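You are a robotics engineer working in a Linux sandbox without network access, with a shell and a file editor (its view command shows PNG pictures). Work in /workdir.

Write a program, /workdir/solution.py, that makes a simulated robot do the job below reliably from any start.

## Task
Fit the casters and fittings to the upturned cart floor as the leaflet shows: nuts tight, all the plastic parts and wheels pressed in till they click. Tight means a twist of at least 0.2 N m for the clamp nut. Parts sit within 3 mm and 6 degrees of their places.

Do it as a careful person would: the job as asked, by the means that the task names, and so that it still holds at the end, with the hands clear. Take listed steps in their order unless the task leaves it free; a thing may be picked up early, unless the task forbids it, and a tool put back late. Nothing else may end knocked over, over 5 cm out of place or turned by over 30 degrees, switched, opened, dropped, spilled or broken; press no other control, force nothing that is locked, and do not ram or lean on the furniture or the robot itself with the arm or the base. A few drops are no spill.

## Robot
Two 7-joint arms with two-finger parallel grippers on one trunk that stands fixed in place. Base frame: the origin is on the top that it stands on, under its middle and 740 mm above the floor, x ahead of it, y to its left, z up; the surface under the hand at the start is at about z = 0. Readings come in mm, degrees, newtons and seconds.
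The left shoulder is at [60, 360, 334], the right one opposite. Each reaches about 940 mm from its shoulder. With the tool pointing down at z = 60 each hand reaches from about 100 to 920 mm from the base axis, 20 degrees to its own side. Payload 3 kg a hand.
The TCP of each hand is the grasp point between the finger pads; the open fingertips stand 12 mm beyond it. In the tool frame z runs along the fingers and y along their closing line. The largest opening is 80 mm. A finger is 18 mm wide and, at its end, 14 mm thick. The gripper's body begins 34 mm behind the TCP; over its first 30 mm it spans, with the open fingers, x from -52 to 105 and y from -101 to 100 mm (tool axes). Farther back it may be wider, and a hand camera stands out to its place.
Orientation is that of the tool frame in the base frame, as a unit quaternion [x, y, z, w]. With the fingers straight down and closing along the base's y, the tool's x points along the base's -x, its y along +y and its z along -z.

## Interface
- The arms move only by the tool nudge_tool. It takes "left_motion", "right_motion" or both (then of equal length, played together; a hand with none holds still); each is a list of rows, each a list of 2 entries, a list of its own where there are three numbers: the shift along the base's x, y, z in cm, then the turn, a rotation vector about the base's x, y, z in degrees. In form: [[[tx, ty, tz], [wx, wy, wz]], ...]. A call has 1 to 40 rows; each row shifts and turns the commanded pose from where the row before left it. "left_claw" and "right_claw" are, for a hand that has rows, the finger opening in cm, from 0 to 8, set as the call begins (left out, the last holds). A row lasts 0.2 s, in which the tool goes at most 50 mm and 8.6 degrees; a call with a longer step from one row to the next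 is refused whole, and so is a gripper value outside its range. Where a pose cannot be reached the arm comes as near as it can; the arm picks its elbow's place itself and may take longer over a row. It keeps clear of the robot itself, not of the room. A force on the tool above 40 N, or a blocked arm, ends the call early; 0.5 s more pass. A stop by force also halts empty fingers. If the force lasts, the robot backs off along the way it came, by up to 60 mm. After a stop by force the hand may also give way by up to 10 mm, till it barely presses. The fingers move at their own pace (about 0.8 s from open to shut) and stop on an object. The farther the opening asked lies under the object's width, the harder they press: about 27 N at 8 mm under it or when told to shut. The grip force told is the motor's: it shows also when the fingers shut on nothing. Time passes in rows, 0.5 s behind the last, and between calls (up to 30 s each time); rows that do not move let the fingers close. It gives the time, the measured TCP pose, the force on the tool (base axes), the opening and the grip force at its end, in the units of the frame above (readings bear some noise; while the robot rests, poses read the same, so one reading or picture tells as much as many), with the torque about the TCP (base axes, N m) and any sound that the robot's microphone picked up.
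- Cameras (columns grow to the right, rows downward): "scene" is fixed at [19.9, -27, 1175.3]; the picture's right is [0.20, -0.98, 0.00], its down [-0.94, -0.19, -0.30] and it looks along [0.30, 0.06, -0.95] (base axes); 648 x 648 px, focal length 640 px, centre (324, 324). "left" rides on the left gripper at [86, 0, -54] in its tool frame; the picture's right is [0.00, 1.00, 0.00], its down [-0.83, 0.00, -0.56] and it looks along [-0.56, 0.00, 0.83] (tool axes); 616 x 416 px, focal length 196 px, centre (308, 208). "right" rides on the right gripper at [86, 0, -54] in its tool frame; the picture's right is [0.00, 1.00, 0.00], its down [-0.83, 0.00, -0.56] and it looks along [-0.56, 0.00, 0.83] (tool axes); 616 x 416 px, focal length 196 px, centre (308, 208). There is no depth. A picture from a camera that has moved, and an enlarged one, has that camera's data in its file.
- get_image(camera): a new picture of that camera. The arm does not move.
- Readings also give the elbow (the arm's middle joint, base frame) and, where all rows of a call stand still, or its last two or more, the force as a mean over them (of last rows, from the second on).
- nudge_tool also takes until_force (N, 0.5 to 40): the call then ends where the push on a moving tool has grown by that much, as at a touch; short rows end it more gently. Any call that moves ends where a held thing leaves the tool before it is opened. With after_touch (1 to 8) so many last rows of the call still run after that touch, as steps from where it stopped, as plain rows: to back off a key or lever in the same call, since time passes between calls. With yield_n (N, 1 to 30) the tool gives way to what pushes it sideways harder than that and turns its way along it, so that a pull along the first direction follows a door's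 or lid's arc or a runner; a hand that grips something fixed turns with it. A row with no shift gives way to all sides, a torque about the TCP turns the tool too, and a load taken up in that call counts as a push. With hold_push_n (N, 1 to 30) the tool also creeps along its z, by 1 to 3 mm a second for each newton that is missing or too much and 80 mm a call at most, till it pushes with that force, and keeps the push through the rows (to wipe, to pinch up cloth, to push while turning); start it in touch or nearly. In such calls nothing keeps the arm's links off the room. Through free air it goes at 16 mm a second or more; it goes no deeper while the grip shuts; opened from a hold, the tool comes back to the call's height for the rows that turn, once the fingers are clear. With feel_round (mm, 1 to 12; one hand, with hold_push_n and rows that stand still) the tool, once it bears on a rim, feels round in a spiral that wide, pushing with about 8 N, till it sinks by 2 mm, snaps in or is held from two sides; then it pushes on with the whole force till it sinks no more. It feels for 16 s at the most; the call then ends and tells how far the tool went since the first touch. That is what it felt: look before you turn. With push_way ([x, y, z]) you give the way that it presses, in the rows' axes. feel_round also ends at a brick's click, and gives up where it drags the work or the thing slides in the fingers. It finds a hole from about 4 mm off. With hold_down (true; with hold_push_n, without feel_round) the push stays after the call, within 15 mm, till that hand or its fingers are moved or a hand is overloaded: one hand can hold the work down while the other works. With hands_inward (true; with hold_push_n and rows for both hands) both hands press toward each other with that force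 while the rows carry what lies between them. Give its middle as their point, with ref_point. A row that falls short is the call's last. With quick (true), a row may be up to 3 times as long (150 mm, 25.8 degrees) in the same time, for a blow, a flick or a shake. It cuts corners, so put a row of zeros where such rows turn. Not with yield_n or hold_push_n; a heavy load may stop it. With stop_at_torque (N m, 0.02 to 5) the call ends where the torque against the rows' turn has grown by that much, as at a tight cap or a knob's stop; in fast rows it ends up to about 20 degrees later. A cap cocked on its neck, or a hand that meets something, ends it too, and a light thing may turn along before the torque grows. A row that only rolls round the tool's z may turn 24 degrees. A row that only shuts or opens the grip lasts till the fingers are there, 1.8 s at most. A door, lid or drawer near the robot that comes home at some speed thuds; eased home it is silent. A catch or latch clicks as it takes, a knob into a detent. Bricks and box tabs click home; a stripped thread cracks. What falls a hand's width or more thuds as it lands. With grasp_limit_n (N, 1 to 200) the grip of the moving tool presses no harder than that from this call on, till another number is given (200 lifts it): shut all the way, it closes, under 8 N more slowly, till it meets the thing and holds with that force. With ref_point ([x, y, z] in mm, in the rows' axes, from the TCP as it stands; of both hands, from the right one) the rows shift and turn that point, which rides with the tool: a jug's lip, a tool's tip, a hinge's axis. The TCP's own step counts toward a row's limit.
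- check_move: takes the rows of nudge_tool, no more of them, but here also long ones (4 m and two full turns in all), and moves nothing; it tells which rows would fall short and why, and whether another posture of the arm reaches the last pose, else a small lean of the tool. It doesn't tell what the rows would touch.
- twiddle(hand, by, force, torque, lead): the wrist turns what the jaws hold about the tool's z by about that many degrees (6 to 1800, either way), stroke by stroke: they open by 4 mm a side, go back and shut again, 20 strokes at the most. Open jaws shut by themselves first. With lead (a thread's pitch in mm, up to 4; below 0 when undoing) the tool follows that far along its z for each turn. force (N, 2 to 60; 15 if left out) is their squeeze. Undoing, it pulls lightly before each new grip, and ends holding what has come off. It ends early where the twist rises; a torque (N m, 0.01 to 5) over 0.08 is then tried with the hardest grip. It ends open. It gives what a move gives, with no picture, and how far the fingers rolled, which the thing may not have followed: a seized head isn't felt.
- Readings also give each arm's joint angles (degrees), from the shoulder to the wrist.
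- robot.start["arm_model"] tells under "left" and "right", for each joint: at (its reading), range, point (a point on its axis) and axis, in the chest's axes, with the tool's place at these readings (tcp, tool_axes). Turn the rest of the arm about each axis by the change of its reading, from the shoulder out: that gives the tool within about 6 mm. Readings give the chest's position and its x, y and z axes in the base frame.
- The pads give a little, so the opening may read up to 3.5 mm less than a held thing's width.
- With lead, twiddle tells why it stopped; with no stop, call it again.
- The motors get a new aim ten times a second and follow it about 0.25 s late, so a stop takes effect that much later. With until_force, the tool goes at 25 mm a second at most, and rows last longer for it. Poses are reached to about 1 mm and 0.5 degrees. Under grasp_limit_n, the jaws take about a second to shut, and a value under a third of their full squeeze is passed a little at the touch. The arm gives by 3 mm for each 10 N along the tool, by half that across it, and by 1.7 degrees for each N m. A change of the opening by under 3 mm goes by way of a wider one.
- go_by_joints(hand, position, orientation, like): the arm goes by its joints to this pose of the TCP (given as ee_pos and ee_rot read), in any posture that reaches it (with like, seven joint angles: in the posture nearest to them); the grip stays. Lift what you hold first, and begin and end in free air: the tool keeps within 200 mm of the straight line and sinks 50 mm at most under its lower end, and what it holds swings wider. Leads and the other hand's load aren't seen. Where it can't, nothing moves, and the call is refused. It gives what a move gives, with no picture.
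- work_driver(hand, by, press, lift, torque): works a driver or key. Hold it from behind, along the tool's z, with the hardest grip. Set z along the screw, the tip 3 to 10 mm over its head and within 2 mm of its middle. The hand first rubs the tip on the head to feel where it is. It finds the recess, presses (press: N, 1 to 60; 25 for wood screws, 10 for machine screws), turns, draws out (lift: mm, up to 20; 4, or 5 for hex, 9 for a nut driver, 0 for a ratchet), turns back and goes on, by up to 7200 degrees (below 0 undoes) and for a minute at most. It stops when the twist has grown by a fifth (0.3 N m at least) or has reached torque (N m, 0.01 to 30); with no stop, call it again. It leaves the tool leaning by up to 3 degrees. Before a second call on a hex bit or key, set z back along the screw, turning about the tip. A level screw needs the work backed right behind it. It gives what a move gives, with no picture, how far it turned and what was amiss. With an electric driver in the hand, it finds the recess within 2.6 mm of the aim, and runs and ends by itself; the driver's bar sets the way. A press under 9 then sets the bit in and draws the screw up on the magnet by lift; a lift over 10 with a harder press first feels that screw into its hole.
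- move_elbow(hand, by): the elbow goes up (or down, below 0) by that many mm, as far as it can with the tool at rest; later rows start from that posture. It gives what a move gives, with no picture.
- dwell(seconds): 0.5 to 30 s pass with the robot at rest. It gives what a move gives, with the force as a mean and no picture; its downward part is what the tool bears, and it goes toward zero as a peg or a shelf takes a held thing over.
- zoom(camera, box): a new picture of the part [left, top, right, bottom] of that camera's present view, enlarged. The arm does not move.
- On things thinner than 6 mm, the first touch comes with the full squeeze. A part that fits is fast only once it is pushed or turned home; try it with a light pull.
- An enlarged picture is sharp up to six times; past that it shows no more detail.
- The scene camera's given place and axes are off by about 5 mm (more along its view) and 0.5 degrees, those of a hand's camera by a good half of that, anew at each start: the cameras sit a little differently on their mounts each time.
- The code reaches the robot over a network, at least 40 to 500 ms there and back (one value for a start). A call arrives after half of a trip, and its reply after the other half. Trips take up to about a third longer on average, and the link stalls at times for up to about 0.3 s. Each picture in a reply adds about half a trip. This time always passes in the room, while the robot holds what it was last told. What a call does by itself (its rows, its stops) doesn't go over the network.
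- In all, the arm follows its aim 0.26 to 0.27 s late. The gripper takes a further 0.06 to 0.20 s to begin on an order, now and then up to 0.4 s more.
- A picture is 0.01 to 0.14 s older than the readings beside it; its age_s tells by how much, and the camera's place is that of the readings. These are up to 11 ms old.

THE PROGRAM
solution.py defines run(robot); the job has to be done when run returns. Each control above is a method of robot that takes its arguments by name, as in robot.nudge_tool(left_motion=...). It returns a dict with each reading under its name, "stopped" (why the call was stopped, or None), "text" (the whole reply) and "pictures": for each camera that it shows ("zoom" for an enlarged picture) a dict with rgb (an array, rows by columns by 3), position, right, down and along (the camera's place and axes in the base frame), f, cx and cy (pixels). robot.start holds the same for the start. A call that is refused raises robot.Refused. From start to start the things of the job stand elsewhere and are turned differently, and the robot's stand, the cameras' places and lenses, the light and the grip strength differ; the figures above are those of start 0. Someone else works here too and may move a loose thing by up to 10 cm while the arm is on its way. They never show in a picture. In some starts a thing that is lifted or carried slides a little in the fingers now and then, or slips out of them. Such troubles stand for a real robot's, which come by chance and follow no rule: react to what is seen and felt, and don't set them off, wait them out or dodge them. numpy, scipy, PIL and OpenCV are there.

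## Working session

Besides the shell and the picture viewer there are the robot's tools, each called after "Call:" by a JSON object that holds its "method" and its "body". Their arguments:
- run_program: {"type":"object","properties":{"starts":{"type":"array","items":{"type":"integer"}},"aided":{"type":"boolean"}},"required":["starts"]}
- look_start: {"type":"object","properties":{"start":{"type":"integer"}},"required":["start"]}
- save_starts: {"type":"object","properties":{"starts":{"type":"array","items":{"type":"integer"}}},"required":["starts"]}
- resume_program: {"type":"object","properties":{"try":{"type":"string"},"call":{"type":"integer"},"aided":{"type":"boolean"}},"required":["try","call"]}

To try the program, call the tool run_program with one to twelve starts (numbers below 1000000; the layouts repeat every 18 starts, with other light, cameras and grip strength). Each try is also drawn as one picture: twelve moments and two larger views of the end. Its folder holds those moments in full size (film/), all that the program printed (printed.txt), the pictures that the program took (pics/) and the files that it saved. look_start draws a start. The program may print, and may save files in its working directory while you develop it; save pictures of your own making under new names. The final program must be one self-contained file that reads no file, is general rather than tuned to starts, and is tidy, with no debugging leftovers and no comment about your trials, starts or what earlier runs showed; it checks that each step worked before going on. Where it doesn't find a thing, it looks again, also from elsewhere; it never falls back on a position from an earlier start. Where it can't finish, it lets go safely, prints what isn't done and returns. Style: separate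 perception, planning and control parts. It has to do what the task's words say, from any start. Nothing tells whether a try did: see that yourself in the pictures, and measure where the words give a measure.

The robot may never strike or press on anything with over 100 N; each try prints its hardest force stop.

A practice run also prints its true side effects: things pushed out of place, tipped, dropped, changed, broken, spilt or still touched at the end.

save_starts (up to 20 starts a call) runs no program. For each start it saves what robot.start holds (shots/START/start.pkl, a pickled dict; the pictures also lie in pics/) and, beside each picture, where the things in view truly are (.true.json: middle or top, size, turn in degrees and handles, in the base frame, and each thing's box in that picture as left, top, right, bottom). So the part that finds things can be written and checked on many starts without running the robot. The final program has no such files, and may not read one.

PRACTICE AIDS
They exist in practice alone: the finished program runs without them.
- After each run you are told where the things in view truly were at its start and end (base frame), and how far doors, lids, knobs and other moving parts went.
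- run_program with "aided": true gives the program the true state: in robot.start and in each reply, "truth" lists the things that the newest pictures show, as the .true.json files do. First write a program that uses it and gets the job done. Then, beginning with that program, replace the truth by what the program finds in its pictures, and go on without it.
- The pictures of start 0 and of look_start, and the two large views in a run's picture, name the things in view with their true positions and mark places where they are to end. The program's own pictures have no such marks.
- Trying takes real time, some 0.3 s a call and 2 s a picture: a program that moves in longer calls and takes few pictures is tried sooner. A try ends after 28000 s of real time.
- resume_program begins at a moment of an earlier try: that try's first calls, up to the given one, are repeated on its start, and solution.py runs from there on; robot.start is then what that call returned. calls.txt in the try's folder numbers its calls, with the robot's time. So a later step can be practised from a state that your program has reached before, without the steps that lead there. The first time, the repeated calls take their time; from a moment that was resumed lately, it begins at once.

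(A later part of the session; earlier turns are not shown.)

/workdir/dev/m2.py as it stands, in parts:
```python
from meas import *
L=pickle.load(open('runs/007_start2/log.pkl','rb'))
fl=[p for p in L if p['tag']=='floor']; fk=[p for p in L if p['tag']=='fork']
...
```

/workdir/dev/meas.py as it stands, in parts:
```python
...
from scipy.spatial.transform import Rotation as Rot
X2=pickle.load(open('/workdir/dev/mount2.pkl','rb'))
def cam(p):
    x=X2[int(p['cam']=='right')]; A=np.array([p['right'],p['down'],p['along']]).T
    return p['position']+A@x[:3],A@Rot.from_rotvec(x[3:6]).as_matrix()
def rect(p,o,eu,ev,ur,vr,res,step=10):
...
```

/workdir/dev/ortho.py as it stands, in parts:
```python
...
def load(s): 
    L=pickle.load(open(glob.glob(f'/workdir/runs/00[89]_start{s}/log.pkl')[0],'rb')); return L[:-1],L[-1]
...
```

View /workdir/view/a.png

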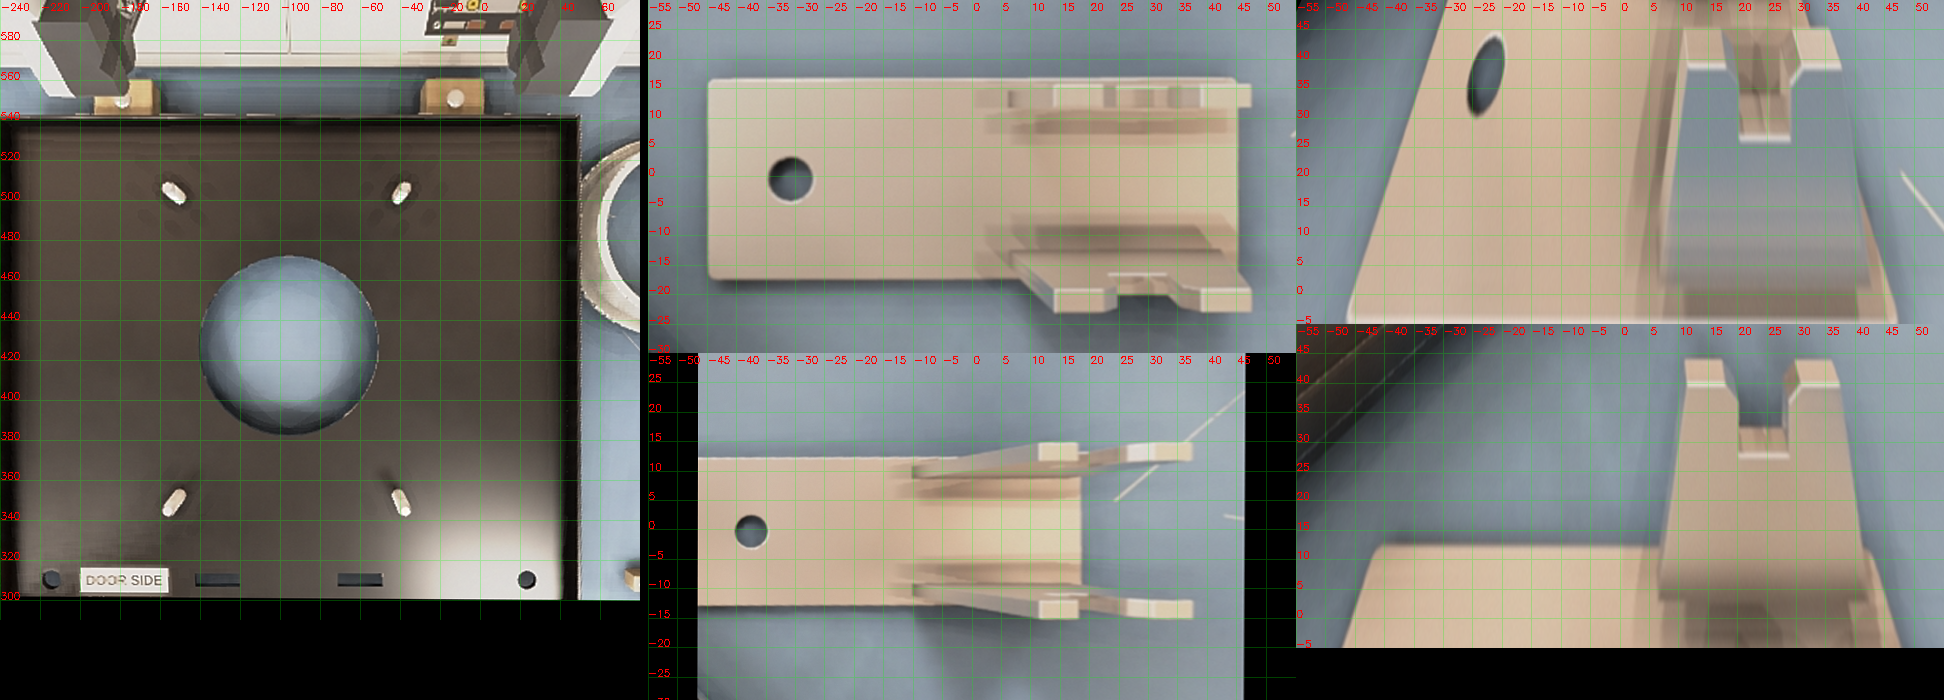

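```bash
cd /workdir; mkdir -p src; cat > src/00_geometry.py <<'E'
"""Fits the casters and fittings to the upturned cart floor, in the order of the leaflet.

Sections: geometry and models, perception, planning, control, the job.
Lengths are in mm, angles in degrees; a pose is a 4 x 4 matrix, in the base frame unless said otherwise.
"""
import itertools
from dataclasses import dataclass, field

import cv2
import numpy as np
from scipy import ndimage
from scipy.spatial import ConvexHull
from scipy.spatial.transform import Rotation

# ======================================================================================================
# Geometry
# ======================================================================================================

HANDS = ("left", "right")
UP = np.array([0.0, 0.0, 1.0])
inv = np.linalg.inv
norm = np.linalg.norm


def shift(x=0.0, y=0.0, z=0.0):
    pose = np.eye(4)
    pose[:3, 3] = x, y, z
    return pose


def turn(x=0.0, y=0.0, z=0.0):
    """The rotation by the rotation vector (x, y, z)."""
    pose = np.eye(4)
    pose[:3, :3] = cv2.Rodrigues(np.radians([float(x), float(y), float(z)]))[0]
    return pose


def rotation_of(pose):
    """The rotation vector of a pose."""
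    return Rotation.from_matrix(pose[..., :3, :3]).as_rotvec(degrees=True)


def apply(pose, points):
    return np.asarray(points, float) @ pose[:3, :3].T + pose[:3, 3]


def moved(pose, step, about=None):
    """The pose shifted by step[:3] and turned by step[3:], along and about the outer axes."""
    about = pose[:3, 3] if about is None else about
    return shift(*(about + step[:3])) @ turn(*step[3:6]) @ shift(*-about) @ pose


def step_between(start, end):
    return np.r_[end[:3, 3] - start[:3, 3], rotation_of(end @ inv(start))]


def unit(vectors):
    return vectors / np.maximum(norm(vectors, axis=-1, keepdims=True), 1e-12)


def heading(vector):
    return np.degrees(np.arctan2(vector[1], vector[0]))


def angle_between(a, b):
    return np.degrees(np.arccos(np.clip(unit(a) @ unit(b), -1, 1)))


def tool_pose(point, yaw=0.0, pitch=0.0):
    """Fingers down. At yaw 0 the camera is on the robot's side; a pitch above 0 raises the camera."""
    return shift(*point) @ turn(z=yaw) @ turn(y=180 - pitch)


def hull(points):
    """The triangles of a convex solid, wound outward."""
    solid = ConvexHull(np.asarray(points, float))
    triangles = solid.points[solid.simplices]
    normals = np.cross(triangles[:, 1] - triangles[:, 0], triangles[:, 2] - triangles[:, 0])
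    inward = np.sum(normals * solid.equations[:, :3], axis=1) < 0
    triangles[inward] = triangles[inward][:, ::-1]
    return triangles


def box(xs, ys, zs, bevel=0.0):
    middle = np.mean([xs, ys, zs], axis=1)
    return hull([corner - bevel * np.sign(corner - middle) * (1 - keep)
                 for corner in np.array(list(itertools.product(xs, ys, zs)), float) for keep in np.eye(3)])


def skin(loops):
    """The triangles between successive closed loops of points."""
    a, d = np.asarray(loops[:-1], float), np.asarray(loops[1:], float)
    b, c = np.roll(a, -1, axis=1), np.roll(d, -1, axis=1)
    triangles = np.concatenate([np.stack([a, b, c], axis=2), np.stack([a, c, d], axis=2)]).reshape(-1, 3, 3)
    return triangles[norm(np.cross(triangles[:, 1] - triangles[:, 0], triangles[:, 2] - triangles[:, 0]), axis=1) > 1e-9]


def circle(radius, z, x=0.0, y=0.0, sides=24):
    angles = np.arange(sides) * 2 * np.pi / sides
    return np.c_[x + radius * np.cos(angles), y + radius * np.sin(angles), np.full(sides, z)]


def rectangle(xs, ys, z):
    return np.array([[xs[0], ys[0], z], [xs[1], ys[0], z], [xs[1], ys[1], z], [xs[0], ys[1], z]], float)


def lathe(profile, x=0.0, y=0.0, sides=24):
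    """The solid of revolution of (radius, z) pairs that run outward, upward and back in."""
    return skin([circle(radius, z, x, y, sides) for radius, z in profile])


class Shape:
    """A triangle mesh with points sampled along its edges and along the lines (marks) drawn on it."""

    def __init__(self, *solids, marks=(), spacing=1.5):
        self.triangles = np.concatenate(solids)
        self.corners = np.unique(self.triangles.reshape(-1, 3).round(4), axis=0)
        self.middle = (self.corners.min(axis=0) + self.corners.max(axis=0)) / 2
        self.radius = norm(self.corners - self.middle, axis=1).max()
        edges = [edge for solid in solids for edge in self._edges(solid)]
        for loop in marks:
            normal = unit(np.cross(loop[1] - loop[0], loop[2] - loop[1]))
            edges += [(a, b, normal, normal, True) for a, b in zip(loop, np.roll(loop, -1, axis=0))]
        rows = []
        for a, b, first, second, sharp in edges:
            count = max(1, round(norm(b - a) / spacing))
            rows += [np.r_[a + (b - a) * (i + 0.5) / count, unit(b - a), first, second, sharp] for i in range(count)]
        self.points, self.tangents, self.first, self.second, sharp = np.split(np.array(rows), [3, 6, 9, 12], axis=1)
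        self.sharp = sharp[:, 0] > 0

    @staticmethod
    def _edges(solid):
        normals = {}
        for triangle in solid:
            normal = unit(np.cross(triangle[1] - triangle[0], triangle[2] - triangle[0]))
            for ends in itertools.combinations(sorted(map(tuple, triangle.round(4) + 0.0)), 2):
                normals.setdefault(ends, []).append(normal)
        return [(np.array(a), np.array(b), pair[0], pair[1], pair[0] @ pair[1] < 0.62)
                for (a, b), pair in normals.items() if len(pair) == 2 and pair[0] @ pair[1] < 0.9995]

    def surface(self, spacing):
        """Points all over the surface."""
        points = []
        for a, b, c in self.triangles:
            count = int(np.ceil(max(norm(b - a), norm(c - a), norm(c - b)) / spacing * 1.5))
            i, j = np.triu_indices(count + 1)
            points.append(a + np.outer(i / count, b - a) + np.outer(1 - j / count, c - a))
        points = np.concatenate([self.corners] + points)
        return points[np.unique(np.round(points / spacing), axis=0, return_index=True)[1]]


E
cat > src/20_vision.py <<'E'
# ======================================================================================================
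# Perception
# ======================================================================================================

CAMERA_IN_TOOL = np.array([[0.0, -0.8269, -0.5624, 85.8], [1.0, 0.0, 0.0, 0.0],
                           [0.0, -0.5624, 0.8269, -53.5], [0.0, 0.0, 0.0, 1.0]])


class Mount:
    """How a hand camera sits: its small offset from the place that its pictures give."""

    def __init__(self):
        self.error = np.zeros(7)

    def correction(self):
        return shift(*self.error[:3]) @ turn(*self.error[3:6])

    def lens(self):
        return 1 + self.error[6] / 100


class View:
    """A picture of a hand camera. Pixel coordinates count from the middle of the first pixel."""

    def __init__(self, picture, mount, opening):
        self.rgb = np.ascontiguousarray(picture["rgb"])
        self.mount, self.opening = mount, opening
        self.given = np.eye(4)
        self.given[:3] = np.array([picture[key] for key in ("right", "down", "along", "position")]).T
        self.tool = self.given @ inv(CAMERA_IN_TOOL)
        self.given_f = picture["f"]
        self.centre = np.array([picture["cx"], picture["cy"]]) - 0.5
        self.size = np.array(self.rgb.shape[1::-1])
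        self._slopes = {}

    @property
    def pose(self):
        return self.given @ self.mount.correction()

    @property
    def f(self):
        return self.given_f * self.mount.lens()

    def local(self, points):
        pose = self.pose
        return (points - pose[:3, 3]) @ pose[:3, :3]

    def project(self, points):
        local = self.local(points)
        return self.centre + self.f * local[..., :2] / np.maximum(local[..., 2:], 1.0)

    def scale(self, point):
        """Pixels per mm at a point."""
        return self.f / max(self.local(point)[2], 1.0)

    def at_height(self, pixels, z):
        """Where the rays through the pixels reach the height z."""
        pose = self.pose
        rays = np.concatenate([(pixels - self.centre) / self.f, np.ones_like(pixels[..., :1])], axis=-1) @ pose[:3, :3].T
        return pose[:3, 3] + rays * (z - pose[2, 3]) / np.minimum(rays[..., 2:], -1e-3)

    def holds(self, pixels, border=0):
        return np.all((pixels >= border) & (pixels <= self.size - 1 - border), axis=-1)

    def hidden(self, points, triangles):
        """Which of the points lie behind one of the triangles."""
        eye = self.pose[:3, 3]
        a, b, c = np.moveaxis(triangles - eye, 1, 0)
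        sides = np.stack([np.cross(b, c), np.cross(c, a), np.cross(a, b)])
        volume = np.sum(a * sides[0], axis=1)
        sides = (sides[:, volume < -1e-6] / volume[volume < -1e-6, None]).astype(np.float32)
        u, v, w = sides @ (points - eye).T.astype(np.float32)
        return np.any((u >= 0) & (v >= 0) & (w >= 0) & (u + v + w > 1.004), axis=0)

    def silhouette(self, triangles, grow=0):
        mask = np.zeros(self.rgb.shape[:2], np.uint8)
        triangles = triangles[self.local(triangles)[..., 2].min(axis=1) > 5]
        for corners in np.clip(self.project(triangles) * 8, -1e5, 1e5).round().astype(np.int32):
            cv2.fillConvexPoly(mask, corners, 1, shift=3)
        return (cv2.dilate(mask, np.ones((2 * grow + 1,) * 2, np.uint8)) if grow else mask) > 0

    def slopes(self, blur):
        """The gradient of the three colours, scaled so that a step reads alike at every blur."""
        blur = max(0.7, round(blur * 2) / 2)
        if blur not in self._slopes:
            smooth = cv2.GaussianBlur(np.sqrt(self.rgb.astype(np.float32) + 8), (0, 0), blur)
            self._slopes[blur] = [cv2.Sobel(smooth, -1, dx, 1 - dx) * np.hypot(blur, 0.8) / 8 for dx in (1, 0)]
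        return self._slopes[blur]

    def edge_strength(self, pixels, normals, blur):
        """0 to 1: how clearly an edge runs through each pixel, square to its normal."""
        pixels = pixels.astype(np.float32)
        gx, gy = (cv2.remap(slope, pixels, None, cv2.INTER_LINEAR) for slope in self.slopes(blur))
        across = norm(gx * normals[..., :1] + gy * normals[..., 1:], axis=-1)
        along = norm(gy * normals[..., :1] - gx * normals[..., 1:], axis=-1)
        strength = np.maximum(across - along, 0)
        return strength / (strength + 0.3)


def visible_edges(view, shape, pose, screens=(), most=600):
    """The edge points of a shape that a view shows, with their tangents, in the shape's own frame."""
    rays = shape.points - apply(inv(pose), view.pose[:3, 3])
    first, second = np.sum(rays * shape.first, axis=1) < 0, np.sum(rays * shape.second, axis=1) < 0
    drawn = (first != second) | (shape.sharp & first)
    index = np.flatnonzero(drawn & view.holds(view.project(apply(pose, shape.points)), 3))
    if len(index) > most:
        index = index[np.linspace(0, len(index) - 1, most).astype(int)]
    triangles = np.concatenate([apply(pose, shape.triangles), hand_triangles(view), *screens])
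    index = index[~view.hidden(apply(pose, shape.points[index]), triangles)]
    return shape.points[index], shape.tangents[index]


def hand_triangles(view):
    return np.concatenate([apply(view.tool, PALM)] + [
        apply(view.tool @ turn(z=angle) @ shift(y=view.opening / 2), FINGER.triangles) for angle in (0, 180)])


def edge_pixels(view, pose, points, tangents):
    pixels = view.project(apply(pose, points))
    direction = unit(view.project(apply(pose, points + 0.2 * tangents)) - pixels)
    return pixels, direction[:, ::-1] * [-1, 1]


def match_edges(view, pixels, normals, reach):
    """For each model edge point, the way (pixels) along its normal to the picture's edge, and a weight."""
    offsets = np.linspace(-reach, reach, 21)
    strength = view.edge_strength(pixels[:, None] + offsets[:, None] * normals[:, None], normals[:, None], reach / 5)
    left, middle, right = strength[:, :-2], strength[:, 1:-1], strength[:, 2:]
    peaks = np.where((middle > left) & (middle >= right), middle, 0) * np.exp(-1.2 * (offsets[1:-1] / reach) ** 2)
    best = np.arange(len(pixels)), peaks.argmax(axis=1)
    fraction = (left[best] - right[best]) / np.minimum(2 * (left[best] + right[best] - 2 * middle[best]), -1e-6)
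    return offsets[1:-1][best[1]] + np.clip(fraction, -0.5, 0.5) * reach / 10, np.where(peaks[best] > 0, middle[best], 0)


def align(views, edges, place, spread, reaches):
    """Finds the parameters x for which the model edges, at the pose place(x), lie on the pictures' edges.

    edges(view, pose) gives the edge points to use, spread the expected size of each parameter, and reaches
    the distances (mm) over which edges are sought, one for each round.
    """
    x, spread = np.zeros(len(spread)), np.asarray(spread, float)
    for reach in reaches:
        pose, matches = place(x), []
        for view in views:
            points, tangents = edges(view, pose)
            if len(points) >= 8:
                pixels, normals = edge_pixels(view, pose, points, tangents)
                width = max(2.0, reach * view.scale(apply(pose, points.mean(axis=0))))
                way, weight = match_edges(view, pixels, normals, width)
                matches.append((view, points, normals / width, pixels + way[:, None] * normals, weight))
        if not matches:
            break

        def misses(values):
            at = place(values)
            return np.concatenate([np.sum((view.project(apply(at, points)) - found) * normals, axis=1)
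                                   for view, points, normals, found, _ in matches])

        miss = misses(x)
        jacobian = np.stack([(misses(x + step) - miss) / 0.01 for step in np.eye(len(x)) * 0.01], axis=1)
        trust, step = np.concatenate([match[4] for match in matches]) ** 2, np.zeros(len(x))
        for tolerance in (0.8, 0.5, 0.3, 0.2, 0.2):
            weighted = jacobian.T * trust / (1 + ((miss + jacobian @ step) / tolerance) ** 2) ** 2
            step = -np.linalg.solve(weighted @ jacobian + np.diag(spread ** -2), weighted @ miss + x / spread ** 2)
        x = x + step
    place(x)
    return x


E
cat > dev/floorfit.py <<'E'
import pickle,sys
exec(open('src/00_geometry.py').read())
FINGER = Shape(box((-9, 9), (0, 14.4), (-5.3, 12.4)), hull([(x * w, y, z) for x in (-1, 1) for w, y, z in ((9, 9.5, -5), (9, 15, -5), (10.5, 17, -25), (10.5, 26, -25))]), box((-10.5, 10.5), (13, 26), (-36, -25)), spacing=1.0)
PALM = box((-22, 22), (-101, 101), (-90, -34))
exec(open('src/20_vision.py').read())
from scipy.optimize import least_squares
np.set_printoptions(precision=3,suppress=True,linewidth=200)
L=pickle.load(open('runs/007_start2/log.pkl','rb')); X2=pickle.load(open('dev/mount2.pkl','rb'))
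M={h:Mount() for h in HANDS}
for h,x in zip(HANDS,X2): M[h].error[:6]=np.r_[x[:3],np.degrees(x[3:])]
V=[View(p,M[p['cam']],p['width'][p['cam']]) for p in L if p['tag'].startswith('floor')]
names='z R sx sxb sy sh sr dx cy cl cw by br lx0 lx1 ly0 ly1 x0 x1 yy rh'.split()
P0=np.array([19,44.7,74,74,54,16,3,-117.5,35.5,11.2,3,119,4.7,-123.5,-111.5,60,104,-135,108,141,32])
def model(P):
    z,R,sx,sxb,sy,sh,sr,dx,cy,cl,cw,by,br,lx0,lx1,ly0,ly1,x0,x1,yy,rh=P
    loops=[circle(R,z,sides=48),rectangle((lx0,lx1),(ly0,ly1),z),rectangle((x0,x1),(-yy,yy),rh)]
    for s in(-1,1): loops+=[circle(br,z,dx,s*by),rectangle((dx-cw,dx+cw),(s*cy-cl,s*cy+cl),z)]
    out=[]
    for k,l in enumerate(loops):
        n=[3,20,60,1,8,1,8][k]
        for a,b in zip(l,np.roll(l,-1,0)):
            for i in range(n): out.append(np.r_[a+(b-a)*(i+.5)/n,unit(b-a)])
    return np.array(out)
def studs(P,v,pose):
    z,R,sx,sxb,sy,sh,sr=P[:7]; e=apply(inv(pose),v.pose[:3,3]); out=[]
    for x in(-sx,sxb):
        for y in(-sy,sy):
            d=unit((np.array([x,y,0])-e)*[1,1,0]); n=np.cross(d,UP)
            for s in(-1,1):
                for t in np.linspace(.1,.9,6): out.append(np.r_[np.array([x,y,z+t*sh])+s*sr*n,UP])
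            for a in np.linspace(-1,1,7):
                r=d*np.cos(a)+n*np.sin(a); out.append(np.r_[np.array([x,y,z+sh])+(sr-.3)*r,np.cross(r,UP)]); out.append(np.r_[np.array([x,y,z])-sr*r,np.cross(r,UP)])
    return np.array(out)
def unpack(x):
    for h,k in zip(HANDS,(0,7)): M[h].error=x[k:k+7].copy()
    return shift(x[14],x[15])@turn(z=x[16]),x[17:]
for FREEF in (0,1):
  x=np.r_[M['left'].error,M['right'].error,427.5,96,0,P0]
  for reach in (6,5,4,3,3,2.5,2,2):
    pose,P=unpack(x); ms=[]
    for v in V:
        E=np.r_[model(P),studs(P,v,pose)]; px,n=edge_pixels(v,pose,E[:,:3],E[:,3:]); ok=v.holds(px,4)&~v.hidden(apply(pose,E[:,:3]),hand_triangles(v))
        w,s=match_edges(v,px,n,reach); ms.append((v,n,px+w[:,None]*n,s*ok))
    def res(y):
        pose,P=unpack(y); m=model(P)
        return np.r_[np.concatenate([np.sum((v.project(apply(pose,np.r_[m,studs(P,v,pose)][:,:3]))-f)*n,1)*s for v,n,f,s in ms]),y[[6,13]]*(0 if FREEF else 100)]
    r=res(x); J=np.stack([(res(x+d)-r)/.01 for d in np.eye(len(x))*.01],1); st=np.zeros(len(x))
    for i in range(8):
        W=J.T/(1+((r+J@st)/(reach*.1))**2); W[:,-2:]=J.T[:,-2:]; st=-np.linalg.solve(W@J+1e-3*np.eye(len(x)),W@r)
    x=x+st
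  r=res(x); print('med',np.median(abs(r[r!=0]))); print(x[:7],x[7:14],x[14:17]); print(dict(zip(names,x[17:].round(2).tolist())))
  if not FREEF: pickle.dump(x,open('dev/floor2.pkl','wb'))
ims=[]
pose,P=unpack(x)
for v in (V[1],V[4]):
    im=cv2.resize(v.rgb,None,fx=1.5,fy=1.5,interpolation=cv2.INTER_CUBIC); E=np.r_[model(P),studs(P,v,pose)]
    for p in (v.project(apply(pose,E[:,:3]))+.5)*1.5:
        if 0<p[0]<im.shape[1] and 0<p[1]<im.shape[0]: im[int(p[1]),int(p[0])]=(0,255,0)
    ims.append(im)
cv2.imwrite('view/a.png',np.hstack(ims)[...,::-1])
E
time python3 dev/floorfit.py
```

```text
med 0.28628571538928044
[ 1.364 -1.175 -1.491 -0.04  -0.059  0.021 -0.   ] [ 1.341  0.496 -7.348 -0.034 -0.048  0.192  0.   ] [427.432  96.06    0.106]
{'z': 17.48, 'R': 45.92, 'sx': 76.51, 'sxb': 75.4, 'sy': 55.67, 'sh': 18.73, 'sr': 3.22, 'dx': -119.79, 'cy': 36.4, 'cl': 11.52, 'cw': 3.33, 'by': 121.39, 'br': 4.74, 'lx0': -126.57, 'lx1': -113.41, 'ly0': 61.26, 'ly1': 106.84, 'x0': -137.81, 'x1': 110.55, 'yy': 140.67, 'rh': 29.27}
med 0.2826945656464056
[ 1.41   1.191 -9.047  0.099 -0.089  0.221 -1.298] [  1.263   3.04  -15.795   0.133  -0.06    0.392  -0.83 ] [427.183  96.459  -0.074]
{'z': 21.79, 'R': 47.21, 'sx': 78.7, 'sxb': 77.46, 'sy': 57.28, 'sh': 18.6, 'sr': 3.34, 'dx': -122.22, 'cy': 37.38, 'cl': 11.83, 'cw': 2.5, 'by': 123.93, 'br': 3.9, 'lx0': -125.97, 'lx1': -116.59, 'ly0': 63.02, 'ly1': 109.96, 'x0': -139.42, 'x1': 112.2, 'yy': 142.54, 'rh': 37.0}
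real	0m32.520s
user	0m33.864s
sys	0m0.461s
```

```bash
cd /workdir && ls && ls src dev runs && cat src/00_geometry.py
```

```text
dev
lst.py
mont.py
pics
runs
shots
solution.py
src
start0
tile.py
view
dev:
ba.py
base0.py
e1.py
e2.py
e3.py
e4.py
e5.py
floor2.pkl
floorfit.py
m2.py
meas.py
mount2.pkl
ortho.py

runs:
002_start1
003_start2
004_start2
005_start2
006_start2
007_start2
008_start0
008_start1
008_start2
008_start3
008_start4
008_start5
008_start6
008_start7
008_start8
009_start10
009_start11
009_start12
009_start13
009_start14
009_start15
009_start16
009_start17
009_start9

src:
00_geometry.py
20_vision.py
"""Fits the casters and fittings to the upturned cart floor, in the order of the leaflet.

Sections: geometry and models, perception, planning, control, the job.
Lengths are in mm, angles in degrees; a pose is a 4 x 4 matrix, in the base frame unless said otherwise.
"""
import itertools
from dataclasses import dataclass, field

import cv2
import numpy as np
from scipy import ndimage
from scipy.spatial import ConvexHull
from scipy.spatial.transform import Rotation

# ======================================================================================================
# Geometry
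# ======================================================================================================

HANDS = ("left", "right")
UP = np.array([0.0, 0.0, 1.0])
inv = np.linalg.inv
norm = np.linalg.norm


def shift(x=0.0, y=0.0, z=0.0):
    pose = np.eye(4)
    pose[:3, 3] = x, y, z
    return pose


def turn(x=0.0, y=0.0, z=0.0):
    """The rotation by the rotation vector (x, y, z)."""
    pose = np.eye(4)
    pose[:3, :3] = cv2.Rodrigues(np.radians([float(x), float(y), float(z)]))[0]
    return pose


def rotation_of(pose):
    """The rotation vector of a pose."""
    return Rotation.from_matrix(pose[..., :3, :3]).as_rotvec(degrees=True)


def apply(pose, points):
    return np.asarray(points, float) @ pose[:3, :3].T + pose[:3, 3]


def moved(pose, step, about=None):
    """The pose shifted by step[:3] and turned by step[3:], along and about the outer axes."""
    about = pose[:3, 3] if about is None else about
    return shift(*(about + step[:3])) @ turn(*step[3:6]) @ shift(*-about) @ pose


def step_between(start, end):
    return np.r_[end[:3, 3] - start[:3, 3], rotation_of(end @ inv(start))]


def unit(vectors):
    return vectors / np.maximum(norm(vectors, axis=-1, keepdims=True), 1e-12)


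def heading(vector):
    return np.degrees(np.arctan2(vector[1], vector[0]))


def angle_between(a, b):
    return np.degrees(np.arccos(np.clip(unit(a) @ unit(b), -1, 1)))


def tool_pose(point, yaw=0.0, pitch=0.0):
    """Fingers down. At yaw 0 the camera is on the robot's side; a pitch above 0 raises the camera."""
    return shift(*point) @ turn(z=yaw) @ turn(y=180 - pitch)


def hull(points):
    """The triangles of a convex solid, wound outward."""
    solid = ConvexHull(np.asarray(points, float))
    triangles = solid.points[solid.simplices]
    normals = np.cross(triangles[:, 1] - triangles[:, 0], triangles[:, 2] - triangles[:, 0])
    inward = np.sum(normals * solid.equations[:, :3], axis=1) < 0
    triangles[inward] = triangles[inward][:, ::-1]
    return triangles


def box(xs, ys, zs, bevel=0.0):
    middle = np.mean([xs, ys, zs], axis=1)
    return hull([corner - bevel * np.sign(corner - middle) * (1 - keep)
                 for corner in np.array(list(itertools.product(xs, ys, zs)), float) for keep in np.eye(3)])


def skin(loops):
    """The triangles between successive closed loops of points."""
    a, d = np.asarray(loops[:-1], float), np.asarray(loops[1:], float)
    b, c = np.roll(a, -1, axis=1), np.roll(d, -1, axis=1)
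    triangles = np.concatenate([np.stack([a, b, c], axis=2), np.stack([a, c, d], axis=2)]).reshape(-1, 3, 3)
    return triangles[norm(np.cross(triangles[:, 1] - triangles[:, 0], triangles[:, 2] - triangles[:, 0]), axis=1) > 1e-9]


def circle(radius, z, x=0.0, y=0.0, sides=24):
    angles = np.arange(sides) * 2 * np.pi / sides
    return np.c_[x + radius * np.cos(angles), y + radius * np.sin(angles), np.full(sides, z)]


def rectangle(xs, ys, z):
    return np.array([[xs[0], ys[0], z], [xs[1], ys[0], z], [xs[1], ys[1], z], [xs[0], ys[1], z]], float)


def lathe(profile, x=0.0, y=0.0, sides=24):
    """The solid of revolution of (radius, z) pairs that run outward, upward and back in."""
    return skin([circle(radius, z, x, y, sides) for radius, z in profile])


class Shape:
    """A triangle mesh with points sampled along its edges and along the lines (marks) drawn on it."""

    def __init__(self, *solids, marks=(), spacing=1.5):
        self.triangles = np.concatenate(solids)
        self.corners = np.unique(self.triangles.reshape(-1, 3).round(4), axis=0)
        self.middle = (self.corners.min(axis=0) + self.corners.max(axis=0)) / 2
        self.radius = norm(self.corners - self.middle, axis=1).max()
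        edges = [edge for solid in solids for edge in self._edges(solid)]
        for loop in marks:
            normal = unit(np.cross(loop[1] - loop[0], loop[2] - loop[1]))
            edges += [(a, b, normal, normal, True) for a, b in zip(loop, np.roll(loop, -1, axis=0))]
        rows = []
        for a, b, first, second, sharp in edges:
            count = max(1, round(norm(b - a) / spacing))
            rows += [np.r_[a + (b - a) * (i + 0.5) / count, unit(b - a), first, second, sharp] for i in range(count)]
        self.points, self.tangents, self.first, self.second, sharp = np.split(np.array(rows), [3, 6, 9, 12], axis=1)
        self.sharp = sharp[:, 0] > 0

    @staticmethod
    def _edges(solid):
        normals = {}
        for triangle in solid:
            normal = unit(np.cross(triangle[1] - triangle[0], triangle[2] - triangle[0]))
            for ends in itertools.combinations(sorted(map(tuple, triangle.round(4) + 0.0)), 2):
                normals.setdefault(ends, []).append(normal)
        return [(np.array(a), np.array(b), pair[0], pair[1], pair[0] @ pair[1] < 0.62)
                for (a, b), pair in normals.items() if len(pair) == 2 and pair[0] @ pair[1] < 0.9995]

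    def surface(self, spacing):
        """Points all over the surface."""
        points = []
        for a, b, c in self.triangles:
            count = int(np.ceil(max(norm(b - a), norm(c - a), norm(c - b)) / spacing * 1.5))
            i, j = np.triu_indices(count + 1)
            points.append(a + np.outer(i / count, b - a) + np.outer(1 - j / count, c - a))
        points = np.concatenate([self.corners] + points)
        return points[np.unique(np.round(points / spacing), axis=0, return_index=True)[1]]
```

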